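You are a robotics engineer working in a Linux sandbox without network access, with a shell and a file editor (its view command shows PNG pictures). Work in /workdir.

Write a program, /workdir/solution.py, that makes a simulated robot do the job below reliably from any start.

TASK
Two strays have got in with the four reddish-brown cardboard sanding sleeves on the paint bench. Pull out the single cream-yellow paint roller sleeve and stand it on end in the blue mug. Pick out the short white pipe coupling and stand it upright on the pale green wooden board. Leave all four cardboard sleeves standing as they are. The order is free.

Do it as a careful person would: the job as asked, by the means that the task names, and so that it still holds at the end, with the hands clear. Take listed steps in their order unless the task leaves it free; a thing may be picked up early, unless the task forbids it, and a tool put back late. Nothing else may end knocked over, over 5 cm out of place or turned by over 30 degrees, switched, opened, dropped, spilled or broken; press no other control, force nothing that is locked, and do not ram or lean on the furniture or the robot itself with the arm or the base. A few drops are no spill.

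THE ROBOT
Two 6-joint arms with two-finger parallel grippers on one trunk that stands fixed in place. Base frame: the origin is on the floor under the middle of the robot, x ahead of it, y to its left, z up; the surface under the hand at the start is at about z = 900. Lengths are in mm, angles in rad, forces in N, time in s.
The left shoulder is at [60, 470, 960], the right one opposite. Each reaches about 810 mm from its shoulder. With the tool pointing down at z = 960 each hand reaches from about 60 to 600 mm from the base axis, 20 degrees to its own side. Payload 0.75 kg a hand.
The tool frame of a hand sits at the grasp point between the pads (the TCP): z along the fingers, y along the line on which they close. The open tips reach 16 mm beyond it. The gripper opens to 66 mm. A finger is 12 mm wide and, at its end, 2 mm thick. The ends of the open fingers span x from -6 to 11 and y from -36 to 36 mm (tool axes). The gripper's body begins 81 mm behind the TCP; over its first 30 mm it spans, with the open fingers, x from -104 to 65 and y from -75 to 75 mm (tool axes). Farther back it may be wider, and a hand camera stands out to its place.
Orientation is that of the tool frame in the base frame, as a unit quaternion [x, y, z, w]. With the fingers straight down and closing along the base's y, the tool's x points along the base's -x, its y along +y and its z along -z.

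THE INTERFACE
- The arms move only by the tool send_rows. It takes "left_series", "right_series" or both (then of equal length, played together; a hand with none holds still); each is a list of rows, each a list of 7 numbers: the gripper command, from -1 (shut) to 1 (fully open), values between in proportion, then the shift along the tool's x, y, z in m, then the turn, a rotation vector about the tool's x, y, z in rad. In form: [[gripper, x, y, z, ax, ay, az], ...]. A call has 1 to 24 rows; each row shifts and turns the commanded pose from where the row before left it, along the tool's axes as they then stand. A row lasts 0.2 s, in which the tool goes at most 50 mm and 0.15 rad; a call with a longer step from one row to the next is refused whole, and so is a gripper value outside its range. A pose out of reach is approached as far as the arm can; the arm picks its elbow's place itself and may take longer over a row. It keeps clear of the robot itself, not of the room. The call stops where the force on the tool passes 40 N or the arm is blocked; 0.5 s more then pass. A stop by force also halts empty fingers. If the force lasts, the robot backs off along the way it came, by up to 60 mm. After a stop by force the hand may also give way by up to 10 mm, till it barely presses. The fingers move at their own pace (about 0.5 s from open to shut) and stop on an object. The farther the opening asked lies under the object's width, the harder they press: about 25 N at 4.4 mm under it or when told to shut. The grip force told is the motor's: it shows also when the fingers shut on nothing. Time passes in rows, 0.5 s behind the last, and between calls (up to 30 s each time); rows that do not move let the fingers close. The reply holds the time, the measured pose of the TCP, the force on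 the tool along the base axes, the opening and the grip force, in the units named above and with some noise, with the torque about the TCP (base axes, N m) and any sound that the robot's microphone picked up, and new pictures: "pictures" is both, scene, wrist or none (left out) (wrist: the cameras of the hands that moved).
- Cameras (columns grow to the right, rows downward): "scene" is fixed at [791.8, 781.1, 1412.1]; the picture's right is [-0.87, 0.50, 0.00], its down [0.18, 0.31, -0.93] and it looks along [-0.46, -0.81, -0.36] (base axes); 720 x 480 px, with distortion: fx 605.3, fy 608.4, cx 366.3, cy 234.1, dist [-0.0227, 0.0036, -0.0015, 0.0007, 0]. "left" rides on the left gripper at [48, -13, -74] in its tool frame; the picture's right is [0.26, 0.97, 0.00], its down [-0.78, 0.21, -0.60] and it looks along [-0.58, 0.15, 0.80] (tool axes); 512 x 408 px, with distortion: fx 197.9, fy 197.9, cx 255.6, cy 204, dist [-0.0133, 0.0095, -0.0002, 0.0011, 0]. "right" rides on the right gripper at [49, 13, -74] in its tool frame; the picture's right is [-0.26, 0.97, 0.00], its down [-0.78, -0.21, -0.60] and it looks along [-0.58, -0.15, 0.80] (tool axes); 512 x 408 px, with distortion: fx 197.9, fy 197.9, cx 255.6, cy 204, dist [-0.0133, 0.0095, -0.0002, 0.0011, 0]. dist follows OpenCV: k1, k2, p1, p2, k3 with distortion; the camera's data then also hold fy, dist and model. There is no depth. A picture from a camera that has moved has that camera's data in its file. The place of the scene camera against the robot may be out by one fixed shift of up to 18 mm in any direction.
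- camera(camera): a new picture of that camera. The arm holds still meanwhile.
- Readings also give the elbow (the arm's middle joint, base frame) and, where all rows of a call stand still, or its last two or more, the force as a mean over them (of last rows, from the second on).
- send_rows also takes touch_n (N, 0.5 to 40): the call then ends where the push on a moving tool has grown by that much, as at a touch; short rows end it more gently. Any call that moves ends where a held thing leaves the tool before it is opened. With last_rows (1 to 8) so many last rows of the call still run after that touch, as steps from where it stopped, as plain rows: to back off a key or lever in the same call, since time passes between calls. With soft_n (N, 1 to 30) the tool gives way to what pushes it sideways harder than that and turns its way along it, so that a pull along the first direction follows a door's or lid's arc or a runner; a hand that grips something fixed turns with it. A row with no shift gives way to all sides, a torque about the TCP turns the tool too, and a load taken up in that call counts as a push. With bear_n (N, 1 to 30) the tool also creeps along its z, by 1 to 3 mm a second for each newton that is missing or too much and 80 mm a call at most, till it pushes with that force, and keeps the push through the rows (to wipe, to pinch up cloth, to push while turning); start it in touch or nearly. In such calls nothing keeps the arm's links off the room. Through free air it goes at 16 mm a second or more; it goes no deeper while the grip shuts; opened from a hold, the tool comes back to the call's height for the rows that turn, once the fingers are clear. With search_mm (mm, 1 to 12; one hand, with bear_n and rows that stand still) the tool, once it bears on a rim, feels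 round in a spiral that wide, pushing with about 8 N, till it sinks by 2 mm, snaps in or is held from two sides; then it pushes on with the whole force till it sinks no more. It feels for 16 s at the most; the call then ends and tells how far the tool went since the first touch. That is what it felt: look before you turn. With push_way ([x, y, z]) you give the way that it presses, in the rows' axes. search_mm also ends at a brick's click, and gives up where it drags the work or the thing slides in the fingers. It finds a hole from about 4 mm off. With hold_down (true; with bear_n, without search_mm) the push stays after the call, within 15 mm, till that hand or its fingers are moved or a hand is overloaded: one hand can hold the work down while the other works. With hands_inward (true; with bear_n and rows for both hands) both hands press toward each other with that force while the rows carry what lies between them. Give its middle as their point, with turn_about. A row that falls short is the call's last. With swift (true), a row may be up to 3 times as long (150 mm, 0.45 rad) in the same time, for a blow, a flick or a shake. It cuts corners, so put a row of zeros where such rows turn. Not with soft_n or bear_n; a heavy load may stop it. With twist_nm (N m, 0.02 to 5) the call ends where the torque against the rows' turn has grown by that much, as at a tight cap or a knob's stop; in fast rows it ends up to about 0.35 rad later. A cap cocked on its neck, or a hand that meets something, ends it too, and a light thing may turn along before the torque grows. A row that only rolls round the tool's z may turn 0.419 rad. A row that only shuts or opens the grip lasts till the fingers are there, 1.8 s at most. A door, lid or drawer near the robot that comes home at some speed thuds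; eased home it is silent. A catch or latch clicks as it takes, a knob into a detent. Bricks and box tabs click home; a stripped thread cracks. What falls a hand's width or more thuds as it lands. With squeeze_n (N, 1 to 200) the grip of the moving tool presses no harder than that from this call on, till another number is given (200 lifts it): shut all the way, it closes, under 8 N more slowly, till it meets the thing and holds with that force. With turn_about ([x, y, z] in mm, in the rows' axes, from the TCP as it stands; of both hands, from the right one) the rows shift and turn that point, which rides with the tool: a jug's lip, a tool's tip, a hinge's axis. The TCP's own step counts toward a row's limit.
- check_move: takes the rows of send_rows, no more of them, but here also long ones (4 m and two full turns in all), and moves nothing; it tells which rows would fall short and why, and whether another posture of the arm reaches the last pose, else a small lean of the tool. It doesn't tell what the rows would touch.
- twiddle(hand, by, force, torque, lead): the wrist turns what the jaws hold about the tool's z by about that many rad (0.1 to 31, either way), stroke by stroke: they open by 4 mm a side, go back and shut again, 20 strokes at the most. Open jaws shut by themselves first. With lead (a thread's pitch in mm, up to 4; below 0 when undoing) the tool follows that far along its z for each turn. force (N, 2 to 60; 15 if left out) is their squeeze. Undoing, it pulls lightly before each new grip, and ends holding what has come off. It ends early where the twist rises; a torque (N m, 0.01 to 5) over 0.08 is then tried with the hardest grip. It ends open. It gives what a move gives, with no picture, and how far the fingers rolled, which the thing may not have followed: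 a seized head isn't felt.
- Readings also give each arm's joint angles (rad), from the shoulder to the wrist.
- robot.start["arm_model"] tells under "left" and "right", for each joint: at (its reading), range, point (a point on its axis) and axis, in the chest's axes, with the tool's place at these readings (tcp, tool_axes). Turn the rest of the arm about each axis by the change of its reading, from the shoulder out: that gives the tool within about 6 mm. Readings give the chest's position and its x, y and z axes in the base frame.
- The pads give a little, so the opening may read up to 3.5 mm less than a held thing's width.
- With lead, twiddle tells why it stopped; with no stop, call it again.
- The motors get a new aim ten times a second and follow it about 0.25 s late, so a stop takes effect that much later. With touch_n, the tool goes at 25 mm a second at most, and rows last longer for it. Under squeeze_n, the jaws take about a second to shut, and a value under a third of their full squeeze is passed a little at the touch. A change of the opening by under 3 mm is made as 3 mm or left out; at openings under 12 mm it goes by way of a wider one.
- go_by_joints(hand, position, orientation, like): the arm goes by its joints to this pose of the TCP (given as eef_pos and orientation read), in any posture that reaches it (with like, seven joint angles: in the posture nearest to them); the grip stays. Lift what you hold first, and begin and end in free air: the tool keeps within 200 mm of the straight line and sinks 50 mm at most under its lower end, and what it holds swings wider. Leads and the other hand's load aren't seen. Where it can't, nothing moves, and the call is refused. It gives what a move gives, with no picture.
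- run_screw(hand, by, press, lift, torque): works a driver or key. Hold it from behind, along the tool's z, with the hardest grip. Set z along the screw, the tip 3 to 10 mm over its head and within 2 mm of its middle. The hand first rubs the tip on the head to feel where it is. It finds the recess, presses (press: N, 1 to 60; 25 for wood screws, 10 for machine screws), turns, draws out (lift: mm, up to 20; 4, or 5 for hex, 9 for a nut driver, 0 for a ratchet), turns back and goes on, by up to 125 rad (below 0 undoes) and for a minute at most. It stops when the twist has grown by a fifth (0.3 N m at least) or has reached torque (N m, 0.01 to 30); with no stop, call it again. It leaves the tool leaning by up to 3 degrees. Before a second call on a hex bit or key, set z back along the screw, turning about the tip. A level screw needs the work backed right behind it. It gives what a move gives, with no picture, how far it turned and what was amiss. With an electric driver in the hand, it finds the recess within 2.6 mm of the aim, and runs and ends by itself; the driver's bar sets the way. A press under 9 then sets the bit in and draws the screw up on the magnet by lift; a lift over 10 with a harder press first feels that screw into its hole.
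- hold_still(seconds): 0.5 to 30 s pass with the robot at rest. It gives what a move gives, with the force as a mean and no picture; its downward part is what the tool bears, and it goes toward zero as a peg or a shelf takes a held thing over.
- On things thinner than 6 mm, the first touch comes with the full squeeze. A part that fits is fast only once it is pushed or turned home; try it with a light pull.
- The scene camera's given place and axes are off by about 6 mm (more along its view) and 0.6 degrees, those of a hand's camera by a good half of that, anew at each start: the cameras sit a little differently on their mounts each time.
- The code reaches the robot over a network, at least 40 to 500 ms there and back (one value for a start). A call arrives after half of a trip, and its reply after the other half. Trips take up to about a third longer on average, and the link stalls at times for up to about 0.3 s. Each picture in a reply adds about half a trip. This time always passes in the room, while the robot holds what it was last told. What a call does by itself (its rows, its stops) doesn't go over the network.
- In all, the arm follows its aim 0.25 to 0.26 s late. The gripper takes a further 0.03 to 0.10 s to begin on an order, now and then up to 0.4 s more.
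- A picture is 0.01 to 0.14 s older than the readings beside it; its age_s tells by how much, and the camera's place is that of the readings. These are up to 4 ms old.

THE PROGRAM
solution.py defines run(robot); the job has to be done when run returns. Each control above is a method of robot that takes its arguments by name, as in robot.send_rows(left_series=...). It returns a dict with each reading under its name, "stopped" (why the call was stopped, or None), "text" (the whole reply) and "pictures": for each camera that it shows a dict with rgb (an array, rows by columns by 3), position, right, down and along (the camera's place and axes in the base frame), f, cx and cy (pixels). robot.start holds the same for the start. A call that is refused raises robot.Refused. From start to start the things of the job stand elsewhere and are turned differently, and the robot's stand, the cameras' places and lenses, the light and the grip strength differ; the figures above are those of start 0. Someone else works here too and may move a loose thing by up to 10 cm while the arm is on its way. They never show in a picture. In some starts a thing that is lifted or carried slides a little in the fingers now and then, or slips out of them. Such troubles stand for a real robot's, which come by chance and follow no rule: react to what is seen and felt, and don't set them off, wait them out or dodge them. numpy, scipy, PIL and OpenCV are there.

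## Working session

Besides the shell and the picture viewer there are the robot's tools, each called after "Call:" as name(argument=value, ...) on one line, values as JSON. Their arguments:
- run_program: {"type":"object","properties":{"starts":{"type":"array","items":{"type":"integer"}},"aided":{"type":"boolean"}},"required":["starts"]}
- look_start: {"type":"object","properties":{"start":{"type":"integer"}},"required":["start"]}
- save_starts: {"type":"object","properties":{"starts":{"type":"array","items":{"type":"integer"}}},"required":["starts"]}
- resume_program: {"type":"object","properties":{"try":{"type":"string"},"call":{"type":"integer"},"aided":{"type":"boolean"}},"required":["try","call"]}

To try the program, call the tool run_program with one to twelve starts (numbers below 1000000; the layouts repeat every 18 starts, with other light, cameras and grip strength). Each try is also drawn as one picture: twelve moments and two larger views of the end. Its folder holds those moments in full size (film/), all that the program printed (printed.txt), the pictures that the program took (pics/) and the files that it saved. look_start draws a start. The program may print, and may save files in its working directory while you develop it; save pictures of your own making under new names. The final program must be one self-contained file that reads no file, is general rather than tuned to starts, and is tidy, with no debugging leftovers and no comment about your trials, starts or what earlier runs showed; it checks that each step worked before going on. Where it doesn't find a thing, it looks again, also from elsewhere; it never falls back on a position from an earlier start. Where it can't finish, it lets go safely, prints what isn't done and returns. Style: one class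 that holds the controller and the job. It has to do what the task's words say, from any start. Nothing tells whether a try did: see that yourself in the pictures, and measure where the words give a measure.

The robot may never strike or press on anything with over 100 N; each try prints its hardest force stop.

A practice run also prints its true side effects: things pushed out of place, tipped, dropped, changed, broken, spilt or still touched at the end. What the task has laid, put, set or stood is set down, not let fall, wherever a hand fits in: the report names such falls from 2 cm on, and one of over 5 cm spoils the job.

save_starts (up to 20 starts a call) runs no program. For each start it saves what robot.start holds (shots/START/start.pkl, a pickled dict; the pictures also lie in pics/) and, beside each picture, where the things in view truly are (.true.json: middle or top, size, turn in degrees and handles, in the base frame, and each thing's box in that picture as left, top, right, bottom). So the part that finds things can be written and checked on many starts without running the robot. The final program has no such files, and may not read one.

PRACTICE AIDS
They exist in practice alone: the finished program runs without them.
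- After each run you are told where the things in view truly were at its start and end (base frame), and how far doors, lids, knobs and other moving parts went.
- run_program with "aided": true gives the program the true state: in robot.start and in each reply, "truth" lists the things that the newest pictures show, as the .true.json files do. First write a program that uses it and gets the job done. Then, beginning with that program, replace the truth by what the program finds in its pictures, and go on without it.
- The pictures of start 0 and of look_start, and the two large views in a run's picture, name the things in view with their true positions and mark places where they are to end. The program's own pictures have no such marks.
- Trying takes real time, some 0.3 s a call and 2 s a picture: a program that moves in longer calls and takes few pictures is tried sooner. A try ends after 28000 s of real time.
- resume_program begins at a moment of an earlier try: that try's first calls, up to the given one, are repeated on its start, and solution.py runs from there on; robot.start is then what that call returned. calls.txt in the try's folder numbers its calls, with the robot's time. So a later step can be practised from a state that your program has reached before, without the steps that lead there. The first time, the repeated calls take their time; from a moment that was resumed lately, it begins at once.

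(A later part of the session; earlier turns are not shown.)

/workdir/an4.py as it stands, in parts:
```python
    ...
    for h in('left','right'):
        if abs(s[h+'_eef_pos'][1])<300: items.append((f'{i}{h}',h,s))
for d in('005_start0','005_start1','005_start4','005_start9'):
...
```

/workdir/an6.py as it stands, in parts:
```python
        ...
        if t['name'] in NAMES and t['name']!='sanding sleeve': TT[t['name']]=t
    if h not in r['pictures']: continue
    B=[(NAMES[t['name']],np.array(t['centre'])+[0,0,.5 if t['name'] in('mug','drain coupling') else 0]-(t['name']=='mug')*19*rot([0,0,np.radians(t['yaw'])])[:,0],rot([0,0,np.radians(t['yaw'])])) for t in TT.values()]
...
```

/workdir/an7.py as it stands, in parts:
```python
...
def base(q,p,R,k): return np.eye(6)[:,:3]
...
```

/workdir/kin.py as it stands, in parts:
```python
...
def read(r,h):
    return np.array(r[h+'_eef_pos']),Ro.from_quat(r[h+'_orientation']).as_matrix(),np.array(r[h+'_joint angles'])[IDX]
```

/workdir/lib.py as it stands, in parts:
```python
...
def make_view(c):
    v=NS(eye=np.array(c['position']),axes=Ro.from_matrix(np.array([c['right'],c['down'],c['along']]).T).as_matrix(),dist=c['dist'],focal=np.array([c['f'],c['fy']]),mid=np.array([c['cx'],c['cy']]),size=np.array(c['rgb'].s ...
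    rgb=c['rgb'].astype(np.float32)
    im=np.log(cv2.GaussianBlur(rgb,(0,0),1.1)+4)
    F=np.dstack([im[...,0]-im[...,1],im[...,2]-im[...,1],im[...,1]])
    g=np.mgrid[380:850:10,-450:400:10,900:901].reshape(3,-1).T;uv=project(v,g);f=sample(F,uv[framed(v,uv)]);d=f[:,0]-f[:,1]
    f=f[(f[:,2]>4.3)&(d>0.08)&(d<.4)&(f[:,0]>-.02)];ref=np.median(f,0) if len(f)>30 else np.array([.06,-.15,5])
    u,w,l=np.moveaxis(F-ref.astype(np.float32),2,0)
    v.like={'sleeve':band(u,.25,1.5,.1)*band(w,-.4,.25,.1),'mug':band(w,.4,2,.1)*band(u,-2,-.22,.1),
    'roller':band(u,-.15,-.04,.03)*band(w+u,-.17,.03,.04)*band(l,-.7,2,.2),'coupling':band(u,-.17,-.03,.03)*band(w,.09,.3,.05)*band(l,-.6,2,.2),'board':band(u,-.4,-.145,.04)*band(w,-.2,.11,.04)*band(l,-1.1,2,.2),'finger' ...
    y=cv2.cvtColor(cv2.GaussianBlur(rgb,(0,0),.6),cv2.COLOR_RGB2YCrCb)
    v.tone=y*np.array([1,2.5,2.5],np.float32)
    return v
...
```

```bash
cd /workdir; cat > main.py <<'E'
"""Stand the paint roller sleeve in the blue mug and the pipe coupling on the green board.

The outlines of the things and of the robot's own fingers are fitted to every picture. One Kalman
filter turns these fits into the poses of the things and into the errors of the cameras and of the
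arms' readings. Lengths are in mm, angles in rad; a pose is a point p with a rotation matrix R.
"""
from types import SimpleNamespace

import cv2
import numpy as np
from scipy.spatial.transform import Rotation

# The things. Tubes are given by outer radius, radius of the opening and height.
BENCH = 900.
TUBES = {'mug': (39., 38.2, 95.), 'roller': (28., 13.2, 100.),
         'coupling': (26., 21., 45.), 'sleeve': (28., 25.5, 100.)}
BOARD_HALF = np.array([120., 80., 9.])
MUG_FLOOR, MUG_HANDLE = 6., (77., 86.)
GOES_TO = {'roller': 'mug', 'coupling': 'board'}
GRIP_DEPTH = {'roller': 11., 'coupling': 18.}

# The arms: waist, shoulder, elbow, forearm roll, wrist pitch and wrist roll.
SIDES = {'left': 1, 'right': -1}
SHOULDER = {hand: np.array([60., 470. * side, 960.]) for hand, side in SIDES.items()}
UPPER_ARM, FOREARM, HAND = 305.9, 300., 199.8
LOWEST = np.array([-1.9, -1.3, .42, -1.4, -1.7, -2.9])
HIGHEST = np.array([1.9, 1.3, 2.7, 1.4, 2.1, 2.9])
PLAY = np.array([3, 28, 10, 5, 7, 2]) / 1000      # what friction swallows when a joint turns back
PINCH = np.array([3., 0., 9.])                    # where the pads meet a tube, in tool axes
OPEN = 66.

# Standard deviations of the filter's blocks of six numbers.
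ARM_TWIST = [.02, .005, .005, .04, .02, .05]      # joint errors that only turn the tool
ARM_OFFSET = [.004] * 6                           # joint errors that also shift it
ARM_DRIFT = [1.5] * 3 + [.004] * 3                # the rest, which changes with the posture
HAND_CAMERA = [3.5] * 3 + [.006] * 3
SCENE_CAMERA = [12.] * 3 + [.012] * 3
IN_FINGERS = [2., 1., 2., .025, .06, .025]
NEAR_A_GUESS = [4.] * 3 + [.05] * 3

NO_EDGE, SILHOUETTE, BORE, CREASE, LIP = range(5)
UP = np.array([0., 0., 1.])


# ---------------------------------------------------------------------------------- geometry

def dot(a, b):
    return np.einsum('...i,...i->...', a, b)


def norm(v):
    return np.sqrt(dot(v, v))


def unit(v):
    return v / np.maximum(norm(v), 1e-9)[..., None]


def turned(R, v):
    return np.einsum('...ij,...j->...i', R, v)


def rot(vector):
    return Rotation.from_rotvec(vector).as_matrix()


def rotvec(R):
    return Rotation.from_matrix(R).as_rotvec()


def about(axis, angle):
    """Rotation about the x, y or z axis (0, 1 or 2)."""
    return rot(np.multiply.outer(angle, np.eye(3)[axis]))


def leaning(heading, lean):
    """The tool pointing down, tipped by lean toward the heading."""
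    return about(2, heading) @ about(1, np.pi - lean)


def levered(J, lever):
    """The Jacobian J (shift over turn) of a body, for a point that lies lever away on it."""
    return np.vstack([J[:3] + np.cross(J[3:], lever, axis=0), J[3:]])


def variances(deviations):
    return np.diag(np.square(deviations))


def cylinder_gap(points, p, R, radius, height):
    """Distance of points from a solid cylinder, below zero inside it."""
    local = (points - p) @ R
    out = np.hypot(local[..., 0], local[..., 1]) - radius
    over = abs(local[..., 2]) - height / 2
    return np.where((out > 0) & (over > 0), np.hypot(out, over), np.maximum(out, over))


def cylinder_hides(eye, points, p, R, radius, height):
    """Whether the lines from the eye to the points pass through a solid cylinder."""
    start, way = (eye - p) @ R, (points - eye) @ R
    a, b = dot(way[..., :2], way[..., :2]) + 1e-9, way[..., :2] @ start[:2]
    root = np.sqrt(np.maximum(b * b - a * (start[:2] @ start[:2] - radius ** 2), 0))
    ends = [(z - start[2]) / (way[..., 2] + 1e-9) for z in (-height / 2, height / 2)]
    enter = np.maximum((-b - root) / a, np.minimum(*ends))
    leave = np.minimum((-b + root) / a, np.maximum(*ends))
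    return np.maximum(enter, 0) < np.minimum(leave, 1)


# ---------------------------------------------------------------------------------- the arm's shape

def forward(hand, q):
    """The tool's pose at the joint angles q, and the joints' places and axes."""
    p, R = SHOULDER[hand] + 0 * q[..., :3], np.eye(3)
    places, axes = [], []
    for angle, axis, link in zip(q.T, (2, 1, 1, 2, 1, 2), (0, UPPER_ARM, FOREARM, 0, HAND, 0)):
        R = R @ about(axis, angle)
        places.append(p)
        axes.append(R[..., axis])
        p = p + link * R[..., 2]
    return p, R, np.stack(places, -2), np.stack(axes, -2)


def inverse(hand, p, R):
    """The joint angles for a pose of the tool, elbow up; out of reach, the elbow is straight."""
    wrist = p - HAND * R[..., 2] - SHOULDER[hand]
    x, y, z = wrist.T
    waist = np.arctan2(y, x)
    cosine = (dot(wrist, wrist) - UPPER_ARM ** 2 - FOREARM ** 2) / (2 * UPPER_ARM * FOREARM)
    elbow = np.arccos(np.clip(cosine, -1, 1))
    shoulder = (np.arctan2(np.hypot(x, y), z)
                - np.arctan2(FOREARM * np.sin(elbow), UPPER_ARM + FOREARM * np.cos(elbow)))
    W = (about(2, waist) @ about(1, shoulder + elbow)).swapaxes(-1, -2) @ R
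    sign = np.where(W[..., 0, 2] < 0, -1, 1)
    return np.stack([waist, shoulder, elbow, np.arctan2(sign * W[..., 1, 2], sign * W[..., 0, 2]),
                     sign * np.arccos(np.clip(W[..., 2, 2], -1, 1)),
                     np.arctan2(sign * W[..., 2, 1], -sign * W[..., 2, 0])], -1)


def reading_error(hand, q):
    """How an arm's twist, offset and drift shift and turn the tool from where it is read."""
    p, _, places, axes = forward(hand, q)
    J = np.zeros(q.shape[:-1] + (6, 18))
    J[..., 3:, :6] = J[..., 3:, 6:12] = axes.swapaxes(-1, -2)
    J[..., :3, 6:12] = np.cross(axes, p[..., None, :] - places).swapaxes(-1, -2)
    J[..., 12:] = np.eye(6)
    return J


def strain(q):
    """How awkward postures are; infinite beyond the joints' limits or with a straight wrist."""
    allowed = np.all((q > LOWEST) & (q < HIGHEST), -1) & (abs(q[..., 4]) > .2)
    cost = 6 * np.maximum(.9 - q[..., 2], 0) ** 2 + .4 * q[..., 3] ** 2 + .2 * q[..., 5] ** 2
    return np.where(allowed, cost, np.inf)


def subdivided(hand, stations, pace):
    """Postures through the stations, in steps of at most pace mm and pace / 300 rad."""
    path = [stations[0]]
    for a, b in zip(stations, stations[1:]):
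        p, R = forward(hand, np.linspace(a, b, 9))[:2]
        turns = norm(rotvec(R[1:] @ R[:-1].swapaxes(1, 2)))
        longest = max(norm(np.diff(p, axis=0)).max(), 300 * turns.max())
        path.extend(np.linspace(a, b, int(8 * longest / pace) + 2)[1:])
    return np.array(path)


def finger_points(width):
    """Points on the edges of the two fingers, in tool axes."""
    sections = np.array([[16.3, -1.5, 8.3, 0, 2.7], [-20, -15, 15.5, 4, 18.5],
                         [-35, -20, 19, 5, 25], [-52, -27, 33, 7, 32], [-80, -27, 30, 7, 32]])
    levels = np.array([16.3, 7, -2, -11, -20, -35, -52, -66, -80])
    back, front, inner, outer = (np.interp(-levels, -sections[:, 0], s) for s in sections.T[1:])
    finger = np.vstack([np.c_[x, y + width / 2, levels]
                        for x in (back, front) for y in (inner, outer)])
    return np.array([finger, finger * [1, -1, 1]])


def hand_points(width):
    """Points on the fingers, the gripper's body, the camera, the bracket and the wrist."""
    boxes = [(-35, 35, 75, -111, -81), (40, 62, 30, -100, -76), (45, 76, 30, -135, -100),
             (-104, -45, 30, -111, -95), (-135, -60, 30, -175, -108), (-38, 38, 38, -230, -140)]
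    points = [np.mgrid[x0:x1:3j, -y:y:(2 + y // 20) * 1j, z0:z1:2j].reshape(3, -1).T
              for x0, x1, y, z0, z1 in boxes]
    return np.vstack([*finger_points(width), *points])


def tube_points(kind):
    radius, _, height = TUBES[kind]
    ring = about(2, np.arange(12) * np.pi / 6)[..., 0] * radius
    return np.vstack([ring + z * height * UP for z in (-.5, 0, .5)])


# ---------------------------------------------------------------------------------- outlines
# For m poses, each gives points (m, n, 3), the edge's direction and the way out at each, and its sort.

def tube_outline(kind, p, R, eye):
    radius, opening, height = TUBES[kind]
    to_eye = eye - p
    axis = R[..., 2]
    if kind != 'mug':
        axis = axis * np.where(dot(axis, to_eye) < 0, -1, 1)[:, None]
    along = dot(axis, to_eye)[:, None]
    across = to_eye - along * axis
    toward, distance = unit(across)[:, None], norm(across)[:, None]
    axis = axis[:, None]
    graze = np.arccos(np.minimum(radius / (distance + 1e-9), 1))
    near = graze * np.linspace(-.93, .93, 14)
    far = np.pi + (np.pi - graze) * np.linspace(-.93, .93, 16)
    circle = 0 * graze + np.arange(22) * np.pi / 11
    top, face, flank = height / 2, along > height / 2, (distance > radius + 2) * SILHOUETTE
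    levels = np.linspace(4 - top, top - 4, int(height / 8))
    pieces = [(sign * graze + 0 * levels, radius, levels, flank) for sign in (1, -1)]
    if kind == 'mug':
        pieces += [(near, radius - 3, -top, flank), (circle, opening, top, face * LIP)]
    else:
        pieces += [(near, radius, -top, flank), (far, radius, top, face * SILHOUETTE),
                   (near, radius, top, np.where(face, CREASE * (kind != 'sleeve'), SILHOUETTE) * flank),
                   (circle[:, ::1 + (kind == 'sleeve')], opening, top, face * BORE)]
    angle, r, z, sort = (np.hstack(part) for part in zip(*(np.broadcast_arrays(*x) for x in pieces)))
    out = np.cos(angle)[..., None] * toward + np.sin(angle)[..., None] * np.cross(axis, toward)
    straight = np.arange(angle.shape[1])[:, None] < 2 * len(levels)
    points = p[:, None] + r[..., None] * out + z[..., None] * axis
    return points, np.where(straight, axis, np.cross(axis, out)), out, sort


def board_outline(p, R, eye):
    out = np.repeat([[1., 0, 0], [0, 1, 0], [-1, 0, 0], [0, -1, 0]], 14, 0)
    way = np.cross(UP, out)
    rim = (out + way * np.tile(np.linspace(-.9, .9, 14), 4)[:, None]) * BOARD_HALF
    rim, way, out = (v @ R.swapaxes(1, 2) for v in (rim, way, out))
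    points = rim + p[:, None]
    level = np.where(dot(out, eye - points) > 0, -1, 1) * BOARD_HALF[2]
    return points + level[..., None] * R[:, None, :, 2], way, out, np.full(level.shape, SILHOUETTE)


def finger_outline(p, R, width):
    edges = [((8.6, 3.4, 14.2), (12.6, 12.2, -5.6), (1, 0, .3), 10),
             ((5.5, .1, 16.3), (.8, .1, 16.3), (0, 0, 1), 4),
             ((-2.8, .5, 12.6), (-13.5, 3.5, -16.4), (-1, 0, .3), 10)]
    parts = np.hstack([[np.linspace(a, b, n) + [0, width / 2, 0], [unit(np.subtract(b, a))] * n, [out] * n]
                       for a, b, out, n in edges])
    points, way, out = (v @ R.swapaxes(1, 2) for v in np.hstack([parts, parts * [1, -1, 1]]))
    return points + p[:, None], way, out, np.full(points.shape[:2], SILHOUETTE)


# ---------------------------------------------------------------------------------- pictures

def project(view, points):
    local = (points - view.eye) @ view.axes
    depth = np.maximum(local[..., 2], 5.)
    x, y = local[..., 0] / depth, local[..., 1] / depth
    k1, k2, p1, p2, k3 = view.dist
    r2 = np.minimum(x * x + y * y, 4)
    scale = 1 + r2 * (k1 + r2 * (k2 + r2 * k3))
    return view.mid + view.focal * np.stack([x * scale + 2 * p1 * x * y + p2 * (r2 + 2 * x * x),
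                                             y * scale + 2 * p2 * x * y + p1 * (r2 + 2 * y * y)], -1)


def framed(view, pixels):
    return np.all((pixels > 4) & (pixels < view.size - 5), -1)


def sample(image, pixels):
    flat = pixels.reshape(-1, 2).astype(np.float32)
    rows = np.pad(flat, ((0, 1024 - len(flat) % 1024), (0, 0))).reshape(-1, 1024, 2)
    values = cv2.remap(image, rows, None, cv2.INTER_LINEAR, borderMode=cv2.BORDER_REPLICATE)
    return values.reshape(-1, *image.shape[2:])[:len(flat)].reshape(pixels.shape[:-1] + image.shape[2:])


def edge_pixels(view, points, way, out):
    """The pixels of edge points and the outward normals there."""
    pixels = project(view, points)
    normal = unit((project(view, points + .5 * way) - pixels)[..., ::-1] * [1, -1])
    return pixels, normal * np.sign(dot(normal, project(view, points + .5 * out) - pixels))[..., None]


def pixels_per_mm(view, points):
    return view.focal[0] / np.maximum((points - view.eye) @ view.axes[:, 2], 20)


def band(x, low, high, soft):
    return np.clip(np.minimum(x - low, high - x) / soft + .5, 0, 1)


def colour_maps(view, rgb):
    """For each kind of thing, how much the pixels look like it, judged against the bench's colour."""
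    r, g, b = cv2.split(np.log(cv2.GaussianBlur(rgb, (0, 0), 1.1) + 4))
    colours = np.dstack([r - g, b - g, g])
    pixels = project(view, np.mgrid[380:850:10, -450:400:10, BENCH:BENCH + 1].reshape(3, -1).T)
    wood = sample(colours, pixels[framed(view, pixels)])
    warmth = wood[:, 0] - wood[:, 1]
    wood = wood[(wood[:, 2] > 4.3) & (warmth > .08) & (warmth < .4) & (wood[:, 0] > -.02)]
    bench = np.median(wood, 0) if len(wood) > 30 else np.float32([.06, -.15, 5])
    red, blue, light = cv2.split(colours - bench)
    return {'sleeve': band(red, .25, 1.5, .1) * band(blue, -.4, .25, .1),
            'mug': band(red, -2, -.22, .1) * band(blue, .4, 2, .1),
            'roller': band(red, -.15, -.04, .03) * band(red + blue, -.17, .03, .04) * band(light, -.7, 2, .2),
            'coupling': band(red, -.17, -.03, .03) * band(blue, .09, .3, .05) * band(light, -.6, 2, .2),
            'board': band(red, -.4, -.145, .04) * band(blue, -.2, .11, .04) * band(light, -1.1, 2, .2),
            'fingers': band(light, -9, -.5, .3)}


def nearest_edges(view, kind, pixels, normal, sort, reach):
    """How far along its normal the best edge of the right sort lies from each pixel, if there is one."""
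    steps = np.arange(-reach - 3., reach + 3.5)
    line = pixels[:, None] + steps[:, None] * normal[:, None]
    sideways = normal[:, None, ::-1] * [1, -1]
    tone = sum(sample(view.tone, line + k * sideways) for k in (-1.3, 0, 1.3)) / 3
    slope = (tone[:, 2:] - tone[:, :-2]) / 2
    like = sample(view.like[kind], line)
    inside, middle, outside = like[:, :-4], like[:, 2:-2], like[:, 4:]
    sort = sort[:, None]
    strength = np.select([sort == SILHOUETTE, sort == BORE], [norm(slope), slope[..., 0]], -slope[..., 0])
    trust = np.select([sort == SILHOUETTE, sort == BORE, sort == CREASE],
                      [np.clip(inside - .7 * outside, 0, 1), .2 + .8 * np.maximum(middle, outside),
                       .2 + .8 * inside], 1)
    height = strength[:, 1:-1]
    peak = (height >= strength[:, :-2]) & (height > strength[:, 2:])
    score = peak * np.sqrt(np.maximum(height, 0)) * trust * np.exp(-.5 * (steps[2:-2] / (reach + .5)) ** 2)
    each, best = np.arange(len(score)), score.argmax(1)
    before, at, after = (strength[each, best + k] for k in range(3))
    offset = steps[2:-2][best] + .5 * (before - after) / np.minimum(before - 2 * at + after, -1e-6)
    found = (score[each, best] > .7) & (at > 2.5)
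    return offset * found, found


# ---------------------------------------------------------------------------------- the job

class Job:
    def __init__(self, robot):
        self.robot = robot
        self.x, self.P = np.zeros(0), np.zeros((0, 0))
        self.looks = 0
        self.draws = np.random.default_rng(0).normal(size=(700, 6)) * np.linspace(0, 1, 700)[:, None] ** .1
        self.mounts = {'scene': self.add_block(SCENE_CAMERA)}
        self.arms = {}
        for hand in SIDES:
            self.mounts[hand] = self.add_block(HAND_CAMERA)
            errors = self.add_block(ARM_TWIST + ARM_OFFSET + ARM_DRIFT)
            self.arms[hand] = SimpleNamespace(errors=errors, q=None, side=np.ones(6), opening=OPEN,
                                              load=None, parked=False)
        self.things = [SimpleNamespace(kind=kind, block=self.add_block([1.] * 6), p=None, R=None, hand=None,
                                       known=False, dropped=False, seen=0)
                       for kind in ['mug', 'roller', 'board', 'coupling'] + ['sleeve'] * 4]
        self.named = {thing.kind: thing for thing in self.things}
        self.read(robot.start)
        for arm in self.arms.values():
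            arm.aim = arm.q

    # ------------------------------------------------------------------ the filter

    def add_block(self, deviations):
        block = slice(len(self.x), len(self.x) + len(deviations))
        self.x, self.P = np.pad(self.x, (0, len(deviations))), np.pad(self.P, (0, len(deviations)))
        self.P[block, block] = variances(deviations)
        return block

    def read(self, reply):
        """Take over the arms' readings; an arm's drift is forgotten as it moves on."""
        for hand, arm in self.arms.items():
            arm.p = np.array(reply[hand + '_eef_pos'])
            arm.R = Rotation.from_quat(reply[hand + '_orientation']).as_matrix()
            arm.width = reply[hand + '_width']
            q = inverse(hand, arm.p, arm.R)
            kept = 1 if arm.q is None else np.exp(-max(norm(q - arm.q) - .003, 0) / 1.2)
            drift = slice(arm.errors.stop - 6, arm.errors.stop)
            self.x[drift] *= kept
            self.P[drift] *= kept
            self.P[:, drift] *= kept
            self.P[drift, drift] += (1 - kept ** 2) * variances(ARM_DRIFT)
            arm.q = q

    def tool(self, hand):
        """The true pose of a tool (of the base, for anything but a hand) and its Jacobian."""
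        J = np.zeros((6, len(self.x)))
        if hand not in SIDES:
            return np.zeros(3), np.eye(3), J
        arm = self.arms[hand]
        J[:, arm.errors] = reading_error(hand, arm.q)
        error = J @ self.x
        return arm.p + error[:3], rot(error[3:]) @ arm.R, J

    def attached(self, hand, block, p, R):
        """The true pose and Jacobian of what rides at about p, R on a hand or on the base."""
        origin, axes, J = self.tool(hand)
        lever = axes @ (p + self.x[block][:3])
        J = levered(J, lever)
        J[:, block] = np.kron(np.eye(2), axes)
        return origin + lever, axes @ rot(self.x[block][3:]) @ R, J

    def frame(self, thing):
        if thing.kind == 'fingers':
            return self.tool(thing.hand)
        return self.attached(thing.hand, thing.block, thing.p, thing.R)

    def pose(self, thing):
        return self.frame(thing)[:2]

    def grip(self, thing):
        """A held thing's pose in the tool frame."""
        error = self.x[thing.block]
        return thing.p + error[:3], rot(error[3:]) @ thing.R

    def put(self, thing, p, R, hand=None, within=100.):
        """Begin a thing's estimate afresh at a pose: in a hand, or at rest within about so many mm."""
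        thing.hand, thing.known = hand, True
        self.x[thing.block] = self.P[thing.block] = self.P[:, thing.block] = 0
        if hand:
            origin, axes, _ = self.tool(hand)
            thing.p, thing.R = (p - origin) @ axes, axes.T @ R
            self.loosen(thing, 1.5)
            return
        thing.p, thing.R = p, R
        if abs(R[2, 2]) < .9:
            rest = [4., .08, .08, .3]
        elif thing.kind == 'roller' and p[2] > BENCH + 52:
            rest = [2., .04, .04, .003]
        else:
            rest = [.4, .003, .003, .3 if thing.kind == 'board' else .003]
        self.P[thing.block, thing.block] = variances([within, within] + rest)

    def loosen(self, thing, scale):
        """Allow for a held thing's sliding and swinging about the pads."""
        L = levered(np.eye(6), self.grip(thing)[0] - PINCH)
        self.P[thing.block, thing.block] += scale ** 2 * L @ variances(IN_FINGERS) @ L.T

    def relative(self, view, thing):
        """A thing's pose, and the Jacobian and covariance of that pose as the camera sees it."""
        p, R, J = self.frame(thing)
        J = J - levered(view.J, p - view.eye)
        unmodelled = variances([.25 + .001 * norm(p - view.eye)] * 3 + [.003] * 3)
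        return p, R, J, J @ self.P @ J.T + unmodelled

    def absorb(self, view, thing, fit):
        """Update the filter with a fitted outline, unless that contradicts it."""
        p, R, J, spread = self.relative(view, thing)
        miss = np.r_[fit.p - p, rotvec(fit.R @ R.T)] + np.linalg.solve(fit.H + 1e-3 * np.eye(6), fit.rest)
        weight = np.linalg.solve(np.eye(6) + fit.H @ spread, fit.H)
        fit.surprise = miss @ weight @ miss
        if fit.surprise > 40:
            return False
        gain = self.P @ J.T @ weight
        self.x = self.x + gain @ miss
        self.P = self.P - gain @ J @ self.P
        self.P = (self.P + self.P.T) / 2
        thing.seen = self.looks
        return True

    # ------------------------------------------------------------------ seeing

    def make_view(self, camera, picture):
        rgb = picture['rgb'].astype(np.float32)
        eye = np.array(picture['position'])
        axes = rot(rotvec(np.array([picture[k] for k in ('right', 'down', 'along')]).T))
        if camera in SIDES:
            arm = self.arms[camera]
            eye, axes = (eye - arm.p) @ arm.R, arm.R.T @ axes
        view = SimpleNamespace(camera=camera, mount=(eye, axes), size=np.array(rgb.shape[1::-1]),
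                               focal=np.array([picture['f'], picture.get('fy', picture['f'])]),
                               mid=np.array([picture['cx'], picture['cy']]),
                               dist=picture.get('dist', [0] * 5))
        self.place_view(view)
        view.like = colour_maps(view, rgb)
        view.tone = cv2.cvtColor(cv2.GaussianBlur(rgb, (0, 0), .6), cv2.COLOR_RGB2YCrCb)
        view.tone[..., 1:] *= 2.5
        return view

    def place_view(self, view, ignoring=()):
        """Bring the camera's pose up to date, and with it all that may stand in its way."""
        view.eye, view.axes, view.J = self.attached(view.camera, self.mounts[view.camera], *view.mount)
        view.blockers = [(*self.pose(thing), TUBES[thing.kind][0] + 1.5, TUBES[thing.kind][2] + 3)
                         for thing in self.things
                         if thing.known and thing.kind in TUBES and not any(thing is t for t in ignoring)]
        view.fingers = np.zeros(view.size[::-1], np.uint8)
        if view.camera in SIDES:
            p, R, _ = self.tool(view.camera)
            for finger in finger_points(self.arms[view.camera].width):
                hull = cv2.convexHull(project(view, p + finger @ R.T).round().astype(np.int32))
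                cv2.fillConvexPoly(view.fingers, hull, 1)
            view.fingers = cv2.dilate(view.fingers, np.ones((7, 7), np.uint8))

    def visible(self, view, thing, points, pixels):
        clear = framed(view, pixels) & ((points - view.eye) @ view.axes[:, 2] > 20)
        if thing.kind == 'fingers':
            return clear
        if view.camera in SIDES and thing.hand != view.camera:
            p, R, _ = self.tool(view.camera)
            between = abs((points - p) @ R[:, 1]) < self.arms[view.camera].width / 2
            clear &= between | (sample(view.fingers, pixels) == 0)
        for blocker in view.blockers:
            clear &= ~cylinder_hides(view.eye, points, *blocker)
        return clear

    def outline(self, view, thing, p, R):
        """Points, pixels, normals and sorts of a thing's edges at the poses p, R."""
        if thing.kind == 'fingers':
            points, way, out, sort = finger_outline(p, R, self.arms[thing.hand].width)
        elif thing.kind == 'board':
            points, way, out, sort = board_outline(p, R, view.eye)
        else:
            points, way, out, sort = tube_outline(thing.kind, p, R, view.eye)
        return points, *edge_pixels(view, points, way, out), sort

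    def likeness(self, view, thing, p, R, keep):
        """How well the colours bear out a thing at each of the poses; only the best few are judged fully."""
        points, pixels, normal, sort = self.outline(view, thing, p, R)
        step = np.maximum(2.2, 2.5 * pixels_per_mm(view, points))[..., None] * normal
        inside, outside = (sample(view.like[thing.kind], pixels + k * step) for k in (-1, 1))
        gain = np.select([sort == SILHOUETTE, sort == LIP], [inside - outside - .3 * (1 - inside), outside - inside])
        best = np.argsort(-(np.maximum(gain, 0) * framed(view, pixels)).sum(1))[:keep]
        score = np.full(len(p), -1.)
        score[best] = (gain[best] * self.visible(view, thing, points[best], pixels[best])).sum(1) / 50
        return score

    def match(self, view, thing, p, R, spread):
        """Fit a thing's outline to the picture, from a pose that is known to within a covariance."""
        root, best = np.linalg.cholesky(spread), np.zeros(6)
        for draws in (1.5 * self.draws, .4 * self.draws[::4]):
            tries = best + draws
            moves = tries @ root.T
            score = self.likeness(view, thing, p + moves[:, :3], rot(moves[:, 3:]) @ R, 120)
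            best = tries[np.argmax(score - .003 * dot(tries, tries))]
        move, prior = root @ best, np.linalg.inv(spread)
        zoom = pixels_per_mm(view, p)
        for width in (2., 2., 1.5, 1., 1., 1.):
            fit = SimpleNamespace(p=p + move[:3], R=rot(move[3:]) @ R, quality=0, share=0)
            points, pixels, normal, sort = (x[0] for x in self.outline(view, thing, fit.p[None], fit.R[None]))
            edges = np.count_nonzero(sort)
            shown = self.visible(view, thing, points, pixels) & (sort != NO_EDGE)
            if shown.sum() < 12:
                return fit
            points, pixels, normal, sort = points[shown], pixels[shown], normal[shown], sort[shown]
            offset, found = nearest_edges(view, thing.kind, pixels, normal, sort, round(width * (2 + .5 * zoom)))
            local = (points - view.eye) @ view.axes
            pull = normal * view.focal / local[:, 2:]
            pull = np.c_[pull, -dot(pull, local[:, :2]) / local[:, 2]] @ view.axes.T
            J = np.c_[pull, np.cross(points - fit.p, pull)]
            noise = (.7 + .15 * zoom) * (1.6 if thing.kind in ('board', 'sleeve') else 1)
            weight = found / (noise ** 2 + (offset * 1.3 / width) ** 2)
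            fit.H, fit.rest = J.T @ (J * weight[:, None]), J.T @ (weight * offset)
            move = move + np.linalg.solve(fit.H + prior, fit.rest - prior @ move)
        hit = found & (abs(offset) < 1.1 + .4 * zoom)
        blends = (sort == SILHOUETTE) & (sample(view.like[thing.kind], pixels + 3 * normal) > .5)
        fit.quality, fit.share = hit.sum() / max(np.sum(hit | ~blends), 1), hit.sum() / edges
        return fit

    def track(self, view, thing):
        """Look for a thing where it is believed to be."""
        self.place_view(view, [thing])
        p, R, _, spread = self.relative(view, thing)
        points, pixels = self.outline(view, thing, p[None], R[None])[:2]
        if self.visible(view, thing, points, pixels).sum() < 12:
            return False
        fit = self.match(view, thing, p, R, spread)
        return fit.quality > .65 and fit.share > .2 and self.absorb(view, thing, fit)

    def floor(self, places):
        """The height of what would carry a thing at these places (x, y)."""
        level = np.full(len(places), BENCH)
        mug, board = self.named['mug'], self.named['board']
        if board.known:
            p, R = self.pose(board)
            level[np.all(abs((places - p[:2]) @ R[:2, :2]) < BOARD_HALF[:2], 1)] += 2 * BOARD_HALF[2]
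        if mug.known:
            level[norm(places - self.pose(mug)[0][:2]) < 14] += MUG_FLOOR
        return level

    def guesses(self, thing):
        """Poses to which a thing may have slid in the fingers, or in which it may have come to rest."""
        if thing.hand:
            origin, axes, _ = self.tool(thing.hand)
            p, R = self.grip(thing)
            x, z, swing = np.mgrid[-18:19:3, -18:25:3, -.8:.81:.08].reshape(3, -1)
            turn = about(1, swing)
            return origin + (PINCH + turn @ (p - PINCH) + np.c_[x, 0 * x, z]) @ axes.T, axes @ turn @ R
        step = 12 if thing.kind == 'board' else 5
        places = np.mgrid[230:960:step, -620:620:step].reshape(2, -1).T
        if thing.known and thing.kind != 'sleeve':
            places = places[norm(places - self.pose(thing)[0][:2]) < (260 if thing.dropped else 135)]
        level = self.floor(places) if thing.kind in GOES_TO else np.full(len(places), BENCH)
        headings = about(2, np.arange(18) * np.pi / 18)
        if thing.kind == 'board':
            stances = [(BOARD_HALF[2], R) for R in headings]
        else:
            radius, _, height = TUBES[thing.kind]
            stances = [(height / 2, np.eye(3))]
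            stances += [(radius, R @ about(1, np.pi / 2)) for R in headings if thing.dropped]
        return (np.vstack([np.c_[places, level + rise] for rise, _ in stances]),
                np.repeat([R for _, R in stances], len(places), 0))

    def find(self, view, kind):
        """Search the picture for a thing of this kind that wasn't seen where it was believed to be."""
        missing = [t for t in self.things if t.kind == kind and t.seen < self.looks]
        if not missing:
            return False
        thing = missing[0]
        self.place_view(view, missing)
        p, R = self.guesses(thing)
        front = p + unit((view.eye - p) * [1, 1, 0]) * TUBES.get(kind, [0])[0]
        pixels = project(view, front)
        likely = sample(cv2.blur(view.like[kind], (9, 9)), pixels) > (.8 if kind == 'board' else .25)
        likely = (likely & framed(view, pixels)) | bool(thing.hand)
        for other in self.things:
            if other.kind == kind and other.seen == self.looks:
                likely &= norm(p - self.pose(other)[0]) > 50
        p, R = p[likely], R[likely]
        score = np.hstack([[]] + [self.likeness(view, thing, p[k:k + 3000], R[k:k + 3000], 400)
                                  for k in range(0, len(p), 3000)])
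        for _ in range(3):
            if not np.any(score > .15):
                break
            best = score.argmax()
            fit = self.match(view, thing, p[best], R[best], variances(NEAR_A_GUESS))
            if fit.quality > .72 and fit.share > .4:
                thing = min(missing, key=lambda t: norm(self.pose(t)[0] - p[best]) if t.known else 50)
                before = self.x.copy(), self.P.copy(), dict(vars(thing))
                self.put(thing, p[best], R[best], thing.hand)
                if self.absorb(view, thing, fit):
                    return True
                self.x, self.P = before[:2]
                vars(thing).update(before[2])
            score[(norm(p - p[best]) < 15) & (abs(R[:, :, 2] @ R[best, :, 2]) > .97)] = -1
        return False

    def digest(self, pictures):
        """Fit all things to the pictures; search for those that none of them shows in their place."""
        views = [self.make_view(camera, pictures[camera]) for camera in (*SIDES, 'scene') if camera in pictures]
        for view in views:
            if view.camera in SIDES and not self.arms[view.camera].load:
                self.track(view, SimpleNamespace(kind='fingers', hand=view.camera))
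            for thing in self.things:
                if thing.known:
                    self.track(view, thing)
        for view in views:
            for kind in self.named:
                while self.find(view, kind):
                    pass

    def look(self, hand, *wanted, scene=False):
        """Look with a hand's camera, then with the others till the wanted things show; tell if they do."""
        self.looks += 1
        if self.arms[hand].load:
            self.loosen(self.arms[hand].load, .5)
        self.digest(self.send(hand, [], 'both' if scene else 'wrist')['pictures'])
        for camera in ['scene'] * (not scene) + [other for other in SIDES if other != hand]:
            if any(thing.seen < self.looks for thing in wanted):
                self.digest(self.robot.camera(camera=camera)['pictures'])
        return all(thing.seen == self.looks for thing in wanted)

    def first_look(self):
        self.looks += 1
        pictures = self.robot.start['pictures']
        for camera in ['scene'] + sorted(SIDES, key=lambda hand: abs(self.arms[hand].p[1])):
            self.digest({camera: pictures[camera]})


def run(robot):
    Job(robot).run()
E
cat > t1.py <<'E'
import pickle,sys,json,time,importlib
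import numpy as np, cv2
from types import SimpleNamespace as NS
import main as M
np.set_printoptions(suppress=True,linewidth=200,precision=1)
NAMES={'small roller sleeve':'roller','mug':'mug','drain coupling':'coupling','sanding sleeve':'sleeve','old painted drawer front':'board'}
def tpos(t):
    c=np.array(t['centre'],float)
    if t['name']=='mug': a=np.radians(t['yaw']);c[:2]-=19*np.array([np.cos(a),np.sin(a)])
    return c
def errs(job,T):
    o=[]
    for th in job.things:
        if not th.known: o.append(th.kind[:2]+' --');continue
        p=job.pose(th)[0];c=[tpos(t) for t in T if NAMES.get(t['name'])==th.kind]
        e=min(c,key=lambda c:np.linalg.norm(c-p))-p if c else np.full(3,999)
        o.append('%s%s%.0f,%.0f'%(th.kind[:2],' ' if th.seen==job.looks else '?',e[0],e[1]))
    return ' | '.join(o)
def spy(job,log):
    m=job.match
    def match(view,thing,p,R,s):
        f=m(view,thing,p,R,s);log.append((view,thing.kind,f,sys._getframe(1).f_code.co_name,thing.hand));return f
    job.match=match
def show(log): return ' '.join('%s:%s%s %.2f/%.2f/%s'%(v.camera[0],k[:2],'*' if w=='find' else '',f.quality,f.share,'%.0f'%f.surprise if hasattr(f,'surprise') else '-') for v,k,f,w,h in log)
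if __name__=='__main__':
  for i in map(int,[a for a in sys.argv[1:] if a!='-v']):
    s=pickle.load(open(f'shots/{i}/start.pkl','rb'));T=sum([json.load(open(f'shots/{i}/pics/000_{c}.true.json'))['things'] for c in('scene','left','right')],[])
    job=M.Job(NS(start=s));log=[];spy(job,log);t=time.time();job.first_look()
    print(i,'%.1fs'%(time.time()-t),errs(job,T))
    if '-v' in sys.argv: print('    ',show(log))
E
python3 t1.py -v 0 1 2 3
```

```text
0 1.0s mu 1,-2 | ro -3,-1 | bo -5,-4 | co -3,-0 | sl -6,4 | sl -4,1 | sl -3,2 | sl -4,4
     s:ro* 0.84/0.84/3 s:bo* 0.98/0.98/1 s:co* 0.89/0.89/1 s:sl* 0.98/0.97/3 s:sl* 0.94/0.94/4 s:sl* 1.00/0.52/1 s:sl* 1.00/0.55/1 r:fi 1.00/0.92/1 r:ro 1.00/0.81/3 r:bo 0.71/0.18/- r:sl 0.88/0.66/4 r:sl 0.90/0.57/4 r:sl 0.93/0.83/3 r:sl 0.90/0.71/2 r:mu* 0.91/0.91/13 l:fi 1.00/1.00/5 l:bo 1.00/0.66/8
1 1.0s mu 9,19 | ro 9,17 | bo 7,8 | co 8,13 | sl 3,14 | sl 5,17 | sl 6,15 | sl 6,21
     s:mu* 0.98/0.98/4 s:ro* 0.58/0.58/- s:ro* 0.73/0.73/0 s:bo* 1.00/1.00/0 s:co* 0.95/0.95/1 s:sl* 0.94/0.94/3 s:sl* 0.95/0.95/2 s:sl* 0.98/0.97/2 s:sl* 1.00/0.72/0 l:fi 1.00/1.00/1 l:bo 0.00/0.00/- r:fi 0.97/0.71/3
2 1.2s mu -13,8 | ro -14,1 | bo -9,-3 | co -13,-0 | sl -17,-1 | sl -14,-5 | sl -16,1 | sl -15,-0
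     s:mu* 0.98/0.98/6 s:ro* 0.88/0.88/3 s:bo* 0.95/0.95/1 s:co* 0.80/0.80/1 s:sl* 1.00/1.00/1 s:sl* 1.00/0.97/3 s:sl* 0.98/0.74/1 s:sl* 1.00/0.66/1 l:fi 1.00/1.00/2 l:bo 0.98/0.73/8 l:co 0.79/0.79/6 l:sl 0.79/0.58/5 l:sl 0.88/0.88/4 l:sl 0.87/0.69/2 r:fi 1.00/1.00/6
3 1.2s mu -20,14 | ro -20,13 | bo -17,9 | co -19,9 | sl -19,9 | sl -19,10 | sl -20,8 | sl -20,10
     s:mu* 0.90/0.90/2 s:ro* 0.91/0.91/5 s:bo* 0.96/0.96/1 s:co* 0.78/0.78/2 s:sl* 0.94/0.92/2 s:sl* 0.96/0.82/1 s:sl* 0.98/0.65/1 s:sl* 0.98/0.69/1 l:fi 0.98/0.98/6 r:fi 1.00/0.85/2
```

```bash
cd /workdir; python3 t1.py $(seq 4 57)
```

```text
4 1.2s mu -1,-2 | ro -2,-4 | bo -2,-0 | co -2,-5 | sl -2,-3 | sl -3,-1 | sl -3,-4 | sl -4,-1
5 1.1s mu 3,-1 | ro -2,-1 | bo -5,-6 | co -2,-1 | sl -7,2 | sl -5,5 | sl -4,3 | sl -3,3
6 1.2s mu 1,-2 | ro -0,-3 | bo -- | co 0,-5 | sl -1,-4 | sl -2,-7 | sl -0,-3 | sl -1,-5
7 1.0s mu -7,25 | ro -6,17 | bo -6,12 | co -6,13 | sl -8,17 | sl -7,14 | sl -7,16 | sl -7,18
8 1.4s mu -5,3 | ro -4,3 | bo -6,-3 | co -5,2 | sl -8,4 | sl -8,0 | sl -6,4 | sl -6,3
9 1.2s mu 3,-9 | ro 2,-9 | bo -- | co 3,-11 | sl 2,-10 | sl 1,-12 | sl 2,-10 | sl 3,-9
10 1.3s mu -- | ro -6,-4 | bo -7,-9 | co -4,-2 | sl -9,-2 | sl -8,2 | sl -5,-1 | sl -7,2
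11 1.3s mu -2,-2 | ro -0,-3 | bo -- | co -0,-4 | sl 0,-6 | sl -1,-5 | sl -0,-7 | sl 1,-11
12 1.0s mu -8,-7 | ro -6,-7 | bo -4,-12 | co -4,-7 | sl -8,-11 | sl -7,-9 | sl -6,-9 | sl -8,-9
13 1.2s mu -4,1 | ro -4,1 | bo -4,-0 | co -4,1 | sl -4,0 | sl -4,2 | sl -6,2 | sl -6,4
14 1.0s mu -4,2 | ro -6,1 | bo -6,-1 | co -6,-0 | sl -7,2 | sl -7,0 | sl -8,0 | sl -7,-0
15 1.2s mu 3,-6 | ro 0,-6 | bo 0,-7 | co -1,-8 | sl -2,-5 | sl -2,-6 | sl -3,-6 | sl -4,-6
16 1.0s mu -3,-2 | ro -4,-5 | bo -5,-8 | co -5,-5 | sl -5,-4 | sl -7,-2 | sl -6,-4 | sl -7,-6
17 1.2s mu -2,-1 | ro -3,-3 | bo -0,-4 | co -2,-4 | sl -3,-4 | sl -4,-6 | sl -4,-4 | sl -3,-3
18 1.0s mu 0,-6 | ro -1,-5 | bo -2,-9 | co -1,-5 | sl -3,-3 | sl -2,-4 | sl -2,-4 | sl -4,-4
19 1.1s mu -5,-1 | ro -4,-1 | bo -7,-12 | co -6,-6 | sl -8,-5 | sl -8,-1 | sl -9,-7 | sl -9,-4
20 1.4s mu -3,-2 | ro -9,5 | bo -10,-13 | co -9,-3 | sl -15,1 | sl -18,-7 | sl -10,1 | sl -14,-2
21 0.9s mu -5,20 | ro -5,17 | bo -5,15 | co -6,16 | sl -8,18 | sl -8,19 | sl -7,18 | sl -6,19
22 1.0s mu -1,-0 | ro -2,-1 | bo -3,-2 | co -3,-2 | sl -3,0 | sl -4,-1 | sl -5,0 | sl -4,-1
23 1.2s mu 3,-2 | ro -1,-3 | bo -2,-3 | co 1,-1 | sl -1,2 | sl -3,-1 | sl -1,-0 | sl 0,1
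24 1.1s mu 0,2 | ro -1,1 | bo 1,-1 | co 0,-0 | sl -2,2 | sl -1,1 | sl -2,1 | sl -2,1
25 1.0s mu -1,-6 | ro -1,-8 | bo 2,-7 | co -2,-8 | sl -4,-9 | sl -3,-7 | sl -3,-9 | sl -2,-9
26 0.8s mu -7,1 | ro -5,1 | bo -3,-2 | co -5,-2 | sl -9,-3 | sl -6,-4 | sl -7,-2 | sl -8,-2
27 1.0s mu 2,-4 | ro 1,-4 | bo 2,-9 | co 2,-6 | sl -0,-4 | sl -1,-6 | sl 1,-5 | sl 1,-4
28 0.9s mu -2,2 | ro -4,-1 | bo -7,-6 | co -4,-0 | sl -6,2 | sl -8,-0 | sl -5,1 | sl -5,2
29 0.9s mu -5,5 | ro -4,3 | bo -4,0 | co -5,1 | sl -7,3 | sl -7,2 | sl -6,3 | sl -6,2
30 1.2s mu -- | ro -5,-4 | bo -5,-11 | co -4,-6 | sl -7,-8 | sl -6,-6 | sl -8,-6 | sl -7,-4
31 1.0s mu -5,-2 | ro -3,-1 | bo -1,-3 | co -2,-4 | sl -3,-4 | sl -4,-2 | sl -3,-5 | sl -6,-4
32 1.1s mu 4,0 | ro 4,3 | bo -- | co -- | sl 4,5 | sl 4,6 | sl 8,11 | sl 11,15
33 1.4s mu 4,-5 | ro 2,-4 | bo -0,-5 | co -- | sl -3,-1 | sl -1,-2 | sl -0,-2 | sl -3,-2
34 1.1s mu -2,2 | ro -4,1 | bo 19,43 | co -5,-3 | sl -6,-1 | sl -5,-1 | sl -6,-4 | sl -6,-1
35 1.4s mu -3,-1 | ro -4,-2 | bo -- | co -2,-4 | sl -6,-4 | sl -6,-6 | sl -5,-2 | sl -5,-4
36 1.1s mu 2,-4 | ro -1,-3 | bo -2,-4 | co -1,-1 | sl -2,-1 | sl -3,2 | sl -2,3 | sl -1,-0
37 0.9s mu -3,-2 | ro -3,-1 | bo -2,-3 | co -3,-1 | sl -4,-1 | sl -4,-0 | sl -4,-2 | sl -5,-1
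38 1.0s mu -0,-4 | ro -3,-3 | bo -5,-5 | co -4,-4 | sl -4,-4 | sl -3,-3 | sl -6,-5 | sl -5,-3
39 1.0s mu -- | ro -4,-0 | bo -2,-3 | co -5,-3 | sl -7,-2 | sl -6,-4 | sl -5,-1 | sl -6,-2
40 0.9s mu -1,-0 | ro -2,-2 | bo -3,-3 | co -3,-2 | sl -5,-0 | sl -3,0 | sl -4,-2 | sl -4,-1
41 0.8s mu -- | ro -2,20 | bo -1,18 | co -2,20 | sl -4,19 | sl -4,22 | sl -3,21 | sl -3,23
42 1.4s mu 1,6 | ro -3,5 | bo -3,4 | co -3,4 | sl -6,8 | sl -5,10 | sl -4,8 | sl -5,8
43 1.0s mu 1,-1 | ro -1,-2 | bo -1,-7 | co -2,-5 | sl -3,-3 | sl -4,-1 | sl -2,-2 | sl -2,-3
44 1.1s mu -4,1 | ro -5,1 | bo -5,-3 | co -5,-1 | sl -7,1 | sl -7,-2 | sl -6,0 | sl -6,-1
45 1.2s mu 1,2 | ro -3,1 | bo 37,-42 | co -3,2 | sl -7,5 | sl -6,6 | sl -4,4 | sl -4,4
46 0.9s mu -2,1 | ro -5,-3 | bo -8,-9 | co -4,-1 | sl -9,0 | sl -5,3 | sl -5,1 | sl -5,-0
47 1.0s mu -7,3 | ro -6,1 | bo -9,-2 | co -8,0 | sl -9,-3 | sl -9,0 | sl -7,1 | sl -7,0
48 0.8s mu -4,-2 | ro -2,-4 | bo -4,-10 | co -3,-5 | sl -5,-4 | sl -6,-5 | sl -6,-4 | sl -4,-3
49 0.8s mu -- | ro -2,-16 | bo 2,-6 | co 2,-6 | sl 1,-4 | sl 1,-4 | sl 1,-5 | sl 1,-5
50 0.9s mu -2,3 | ro -5,6 | bo -7,-1 | co -6,3 | sl -7,4 | sl -8,5 | sl -5,9 | sl -8,9
51 1.1s mu 5,-6 | ro 2,-5 | bo 1,-8 | co 1,-7 | sl -0,-5 | sl 2,-5 | sl 1,-7 | sl -1,-5
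52 1.5s mu -- | ro -- | bo -8,-9 | co -6,-4 | sl -9,-1 | sl -7,4 | sl -9,-5 | sl -8,-2
53 1.1s mu -1,-0 | ro -2,-2 | bo 1,-2 | co -1,-3 | sl -3,-5 | sl -3,-3 | sl -3,-2 | sl -4,-3
54 1.3s mu -1,-6 | ro -2,-4 | bo -3,-6 | co -2,-5 | sl -3,-4 | sl -4,-4 | sl -3,-4 | sl -5,-4
55 0.9s mu -- | ro 6,-9 | bo 4,-12 | co 6,-9 | sl 4,-8 | sl 5,-5 | sl 3,-9 | sl 3,-6
56 1.2s mu -1,-1 | ro -6,-1 | bo -6,-2 | co -10,1 | sl -9,2 | sl -12,-1 | sl -12,2 | sl -15,4
57 0.9s mu -3,-4 | ro -4,-5 | bo -3,-5 | co -4,-3 | sl -5,-4 | sl -5,-2 | sl -5,-2 | sl -5,-4
```

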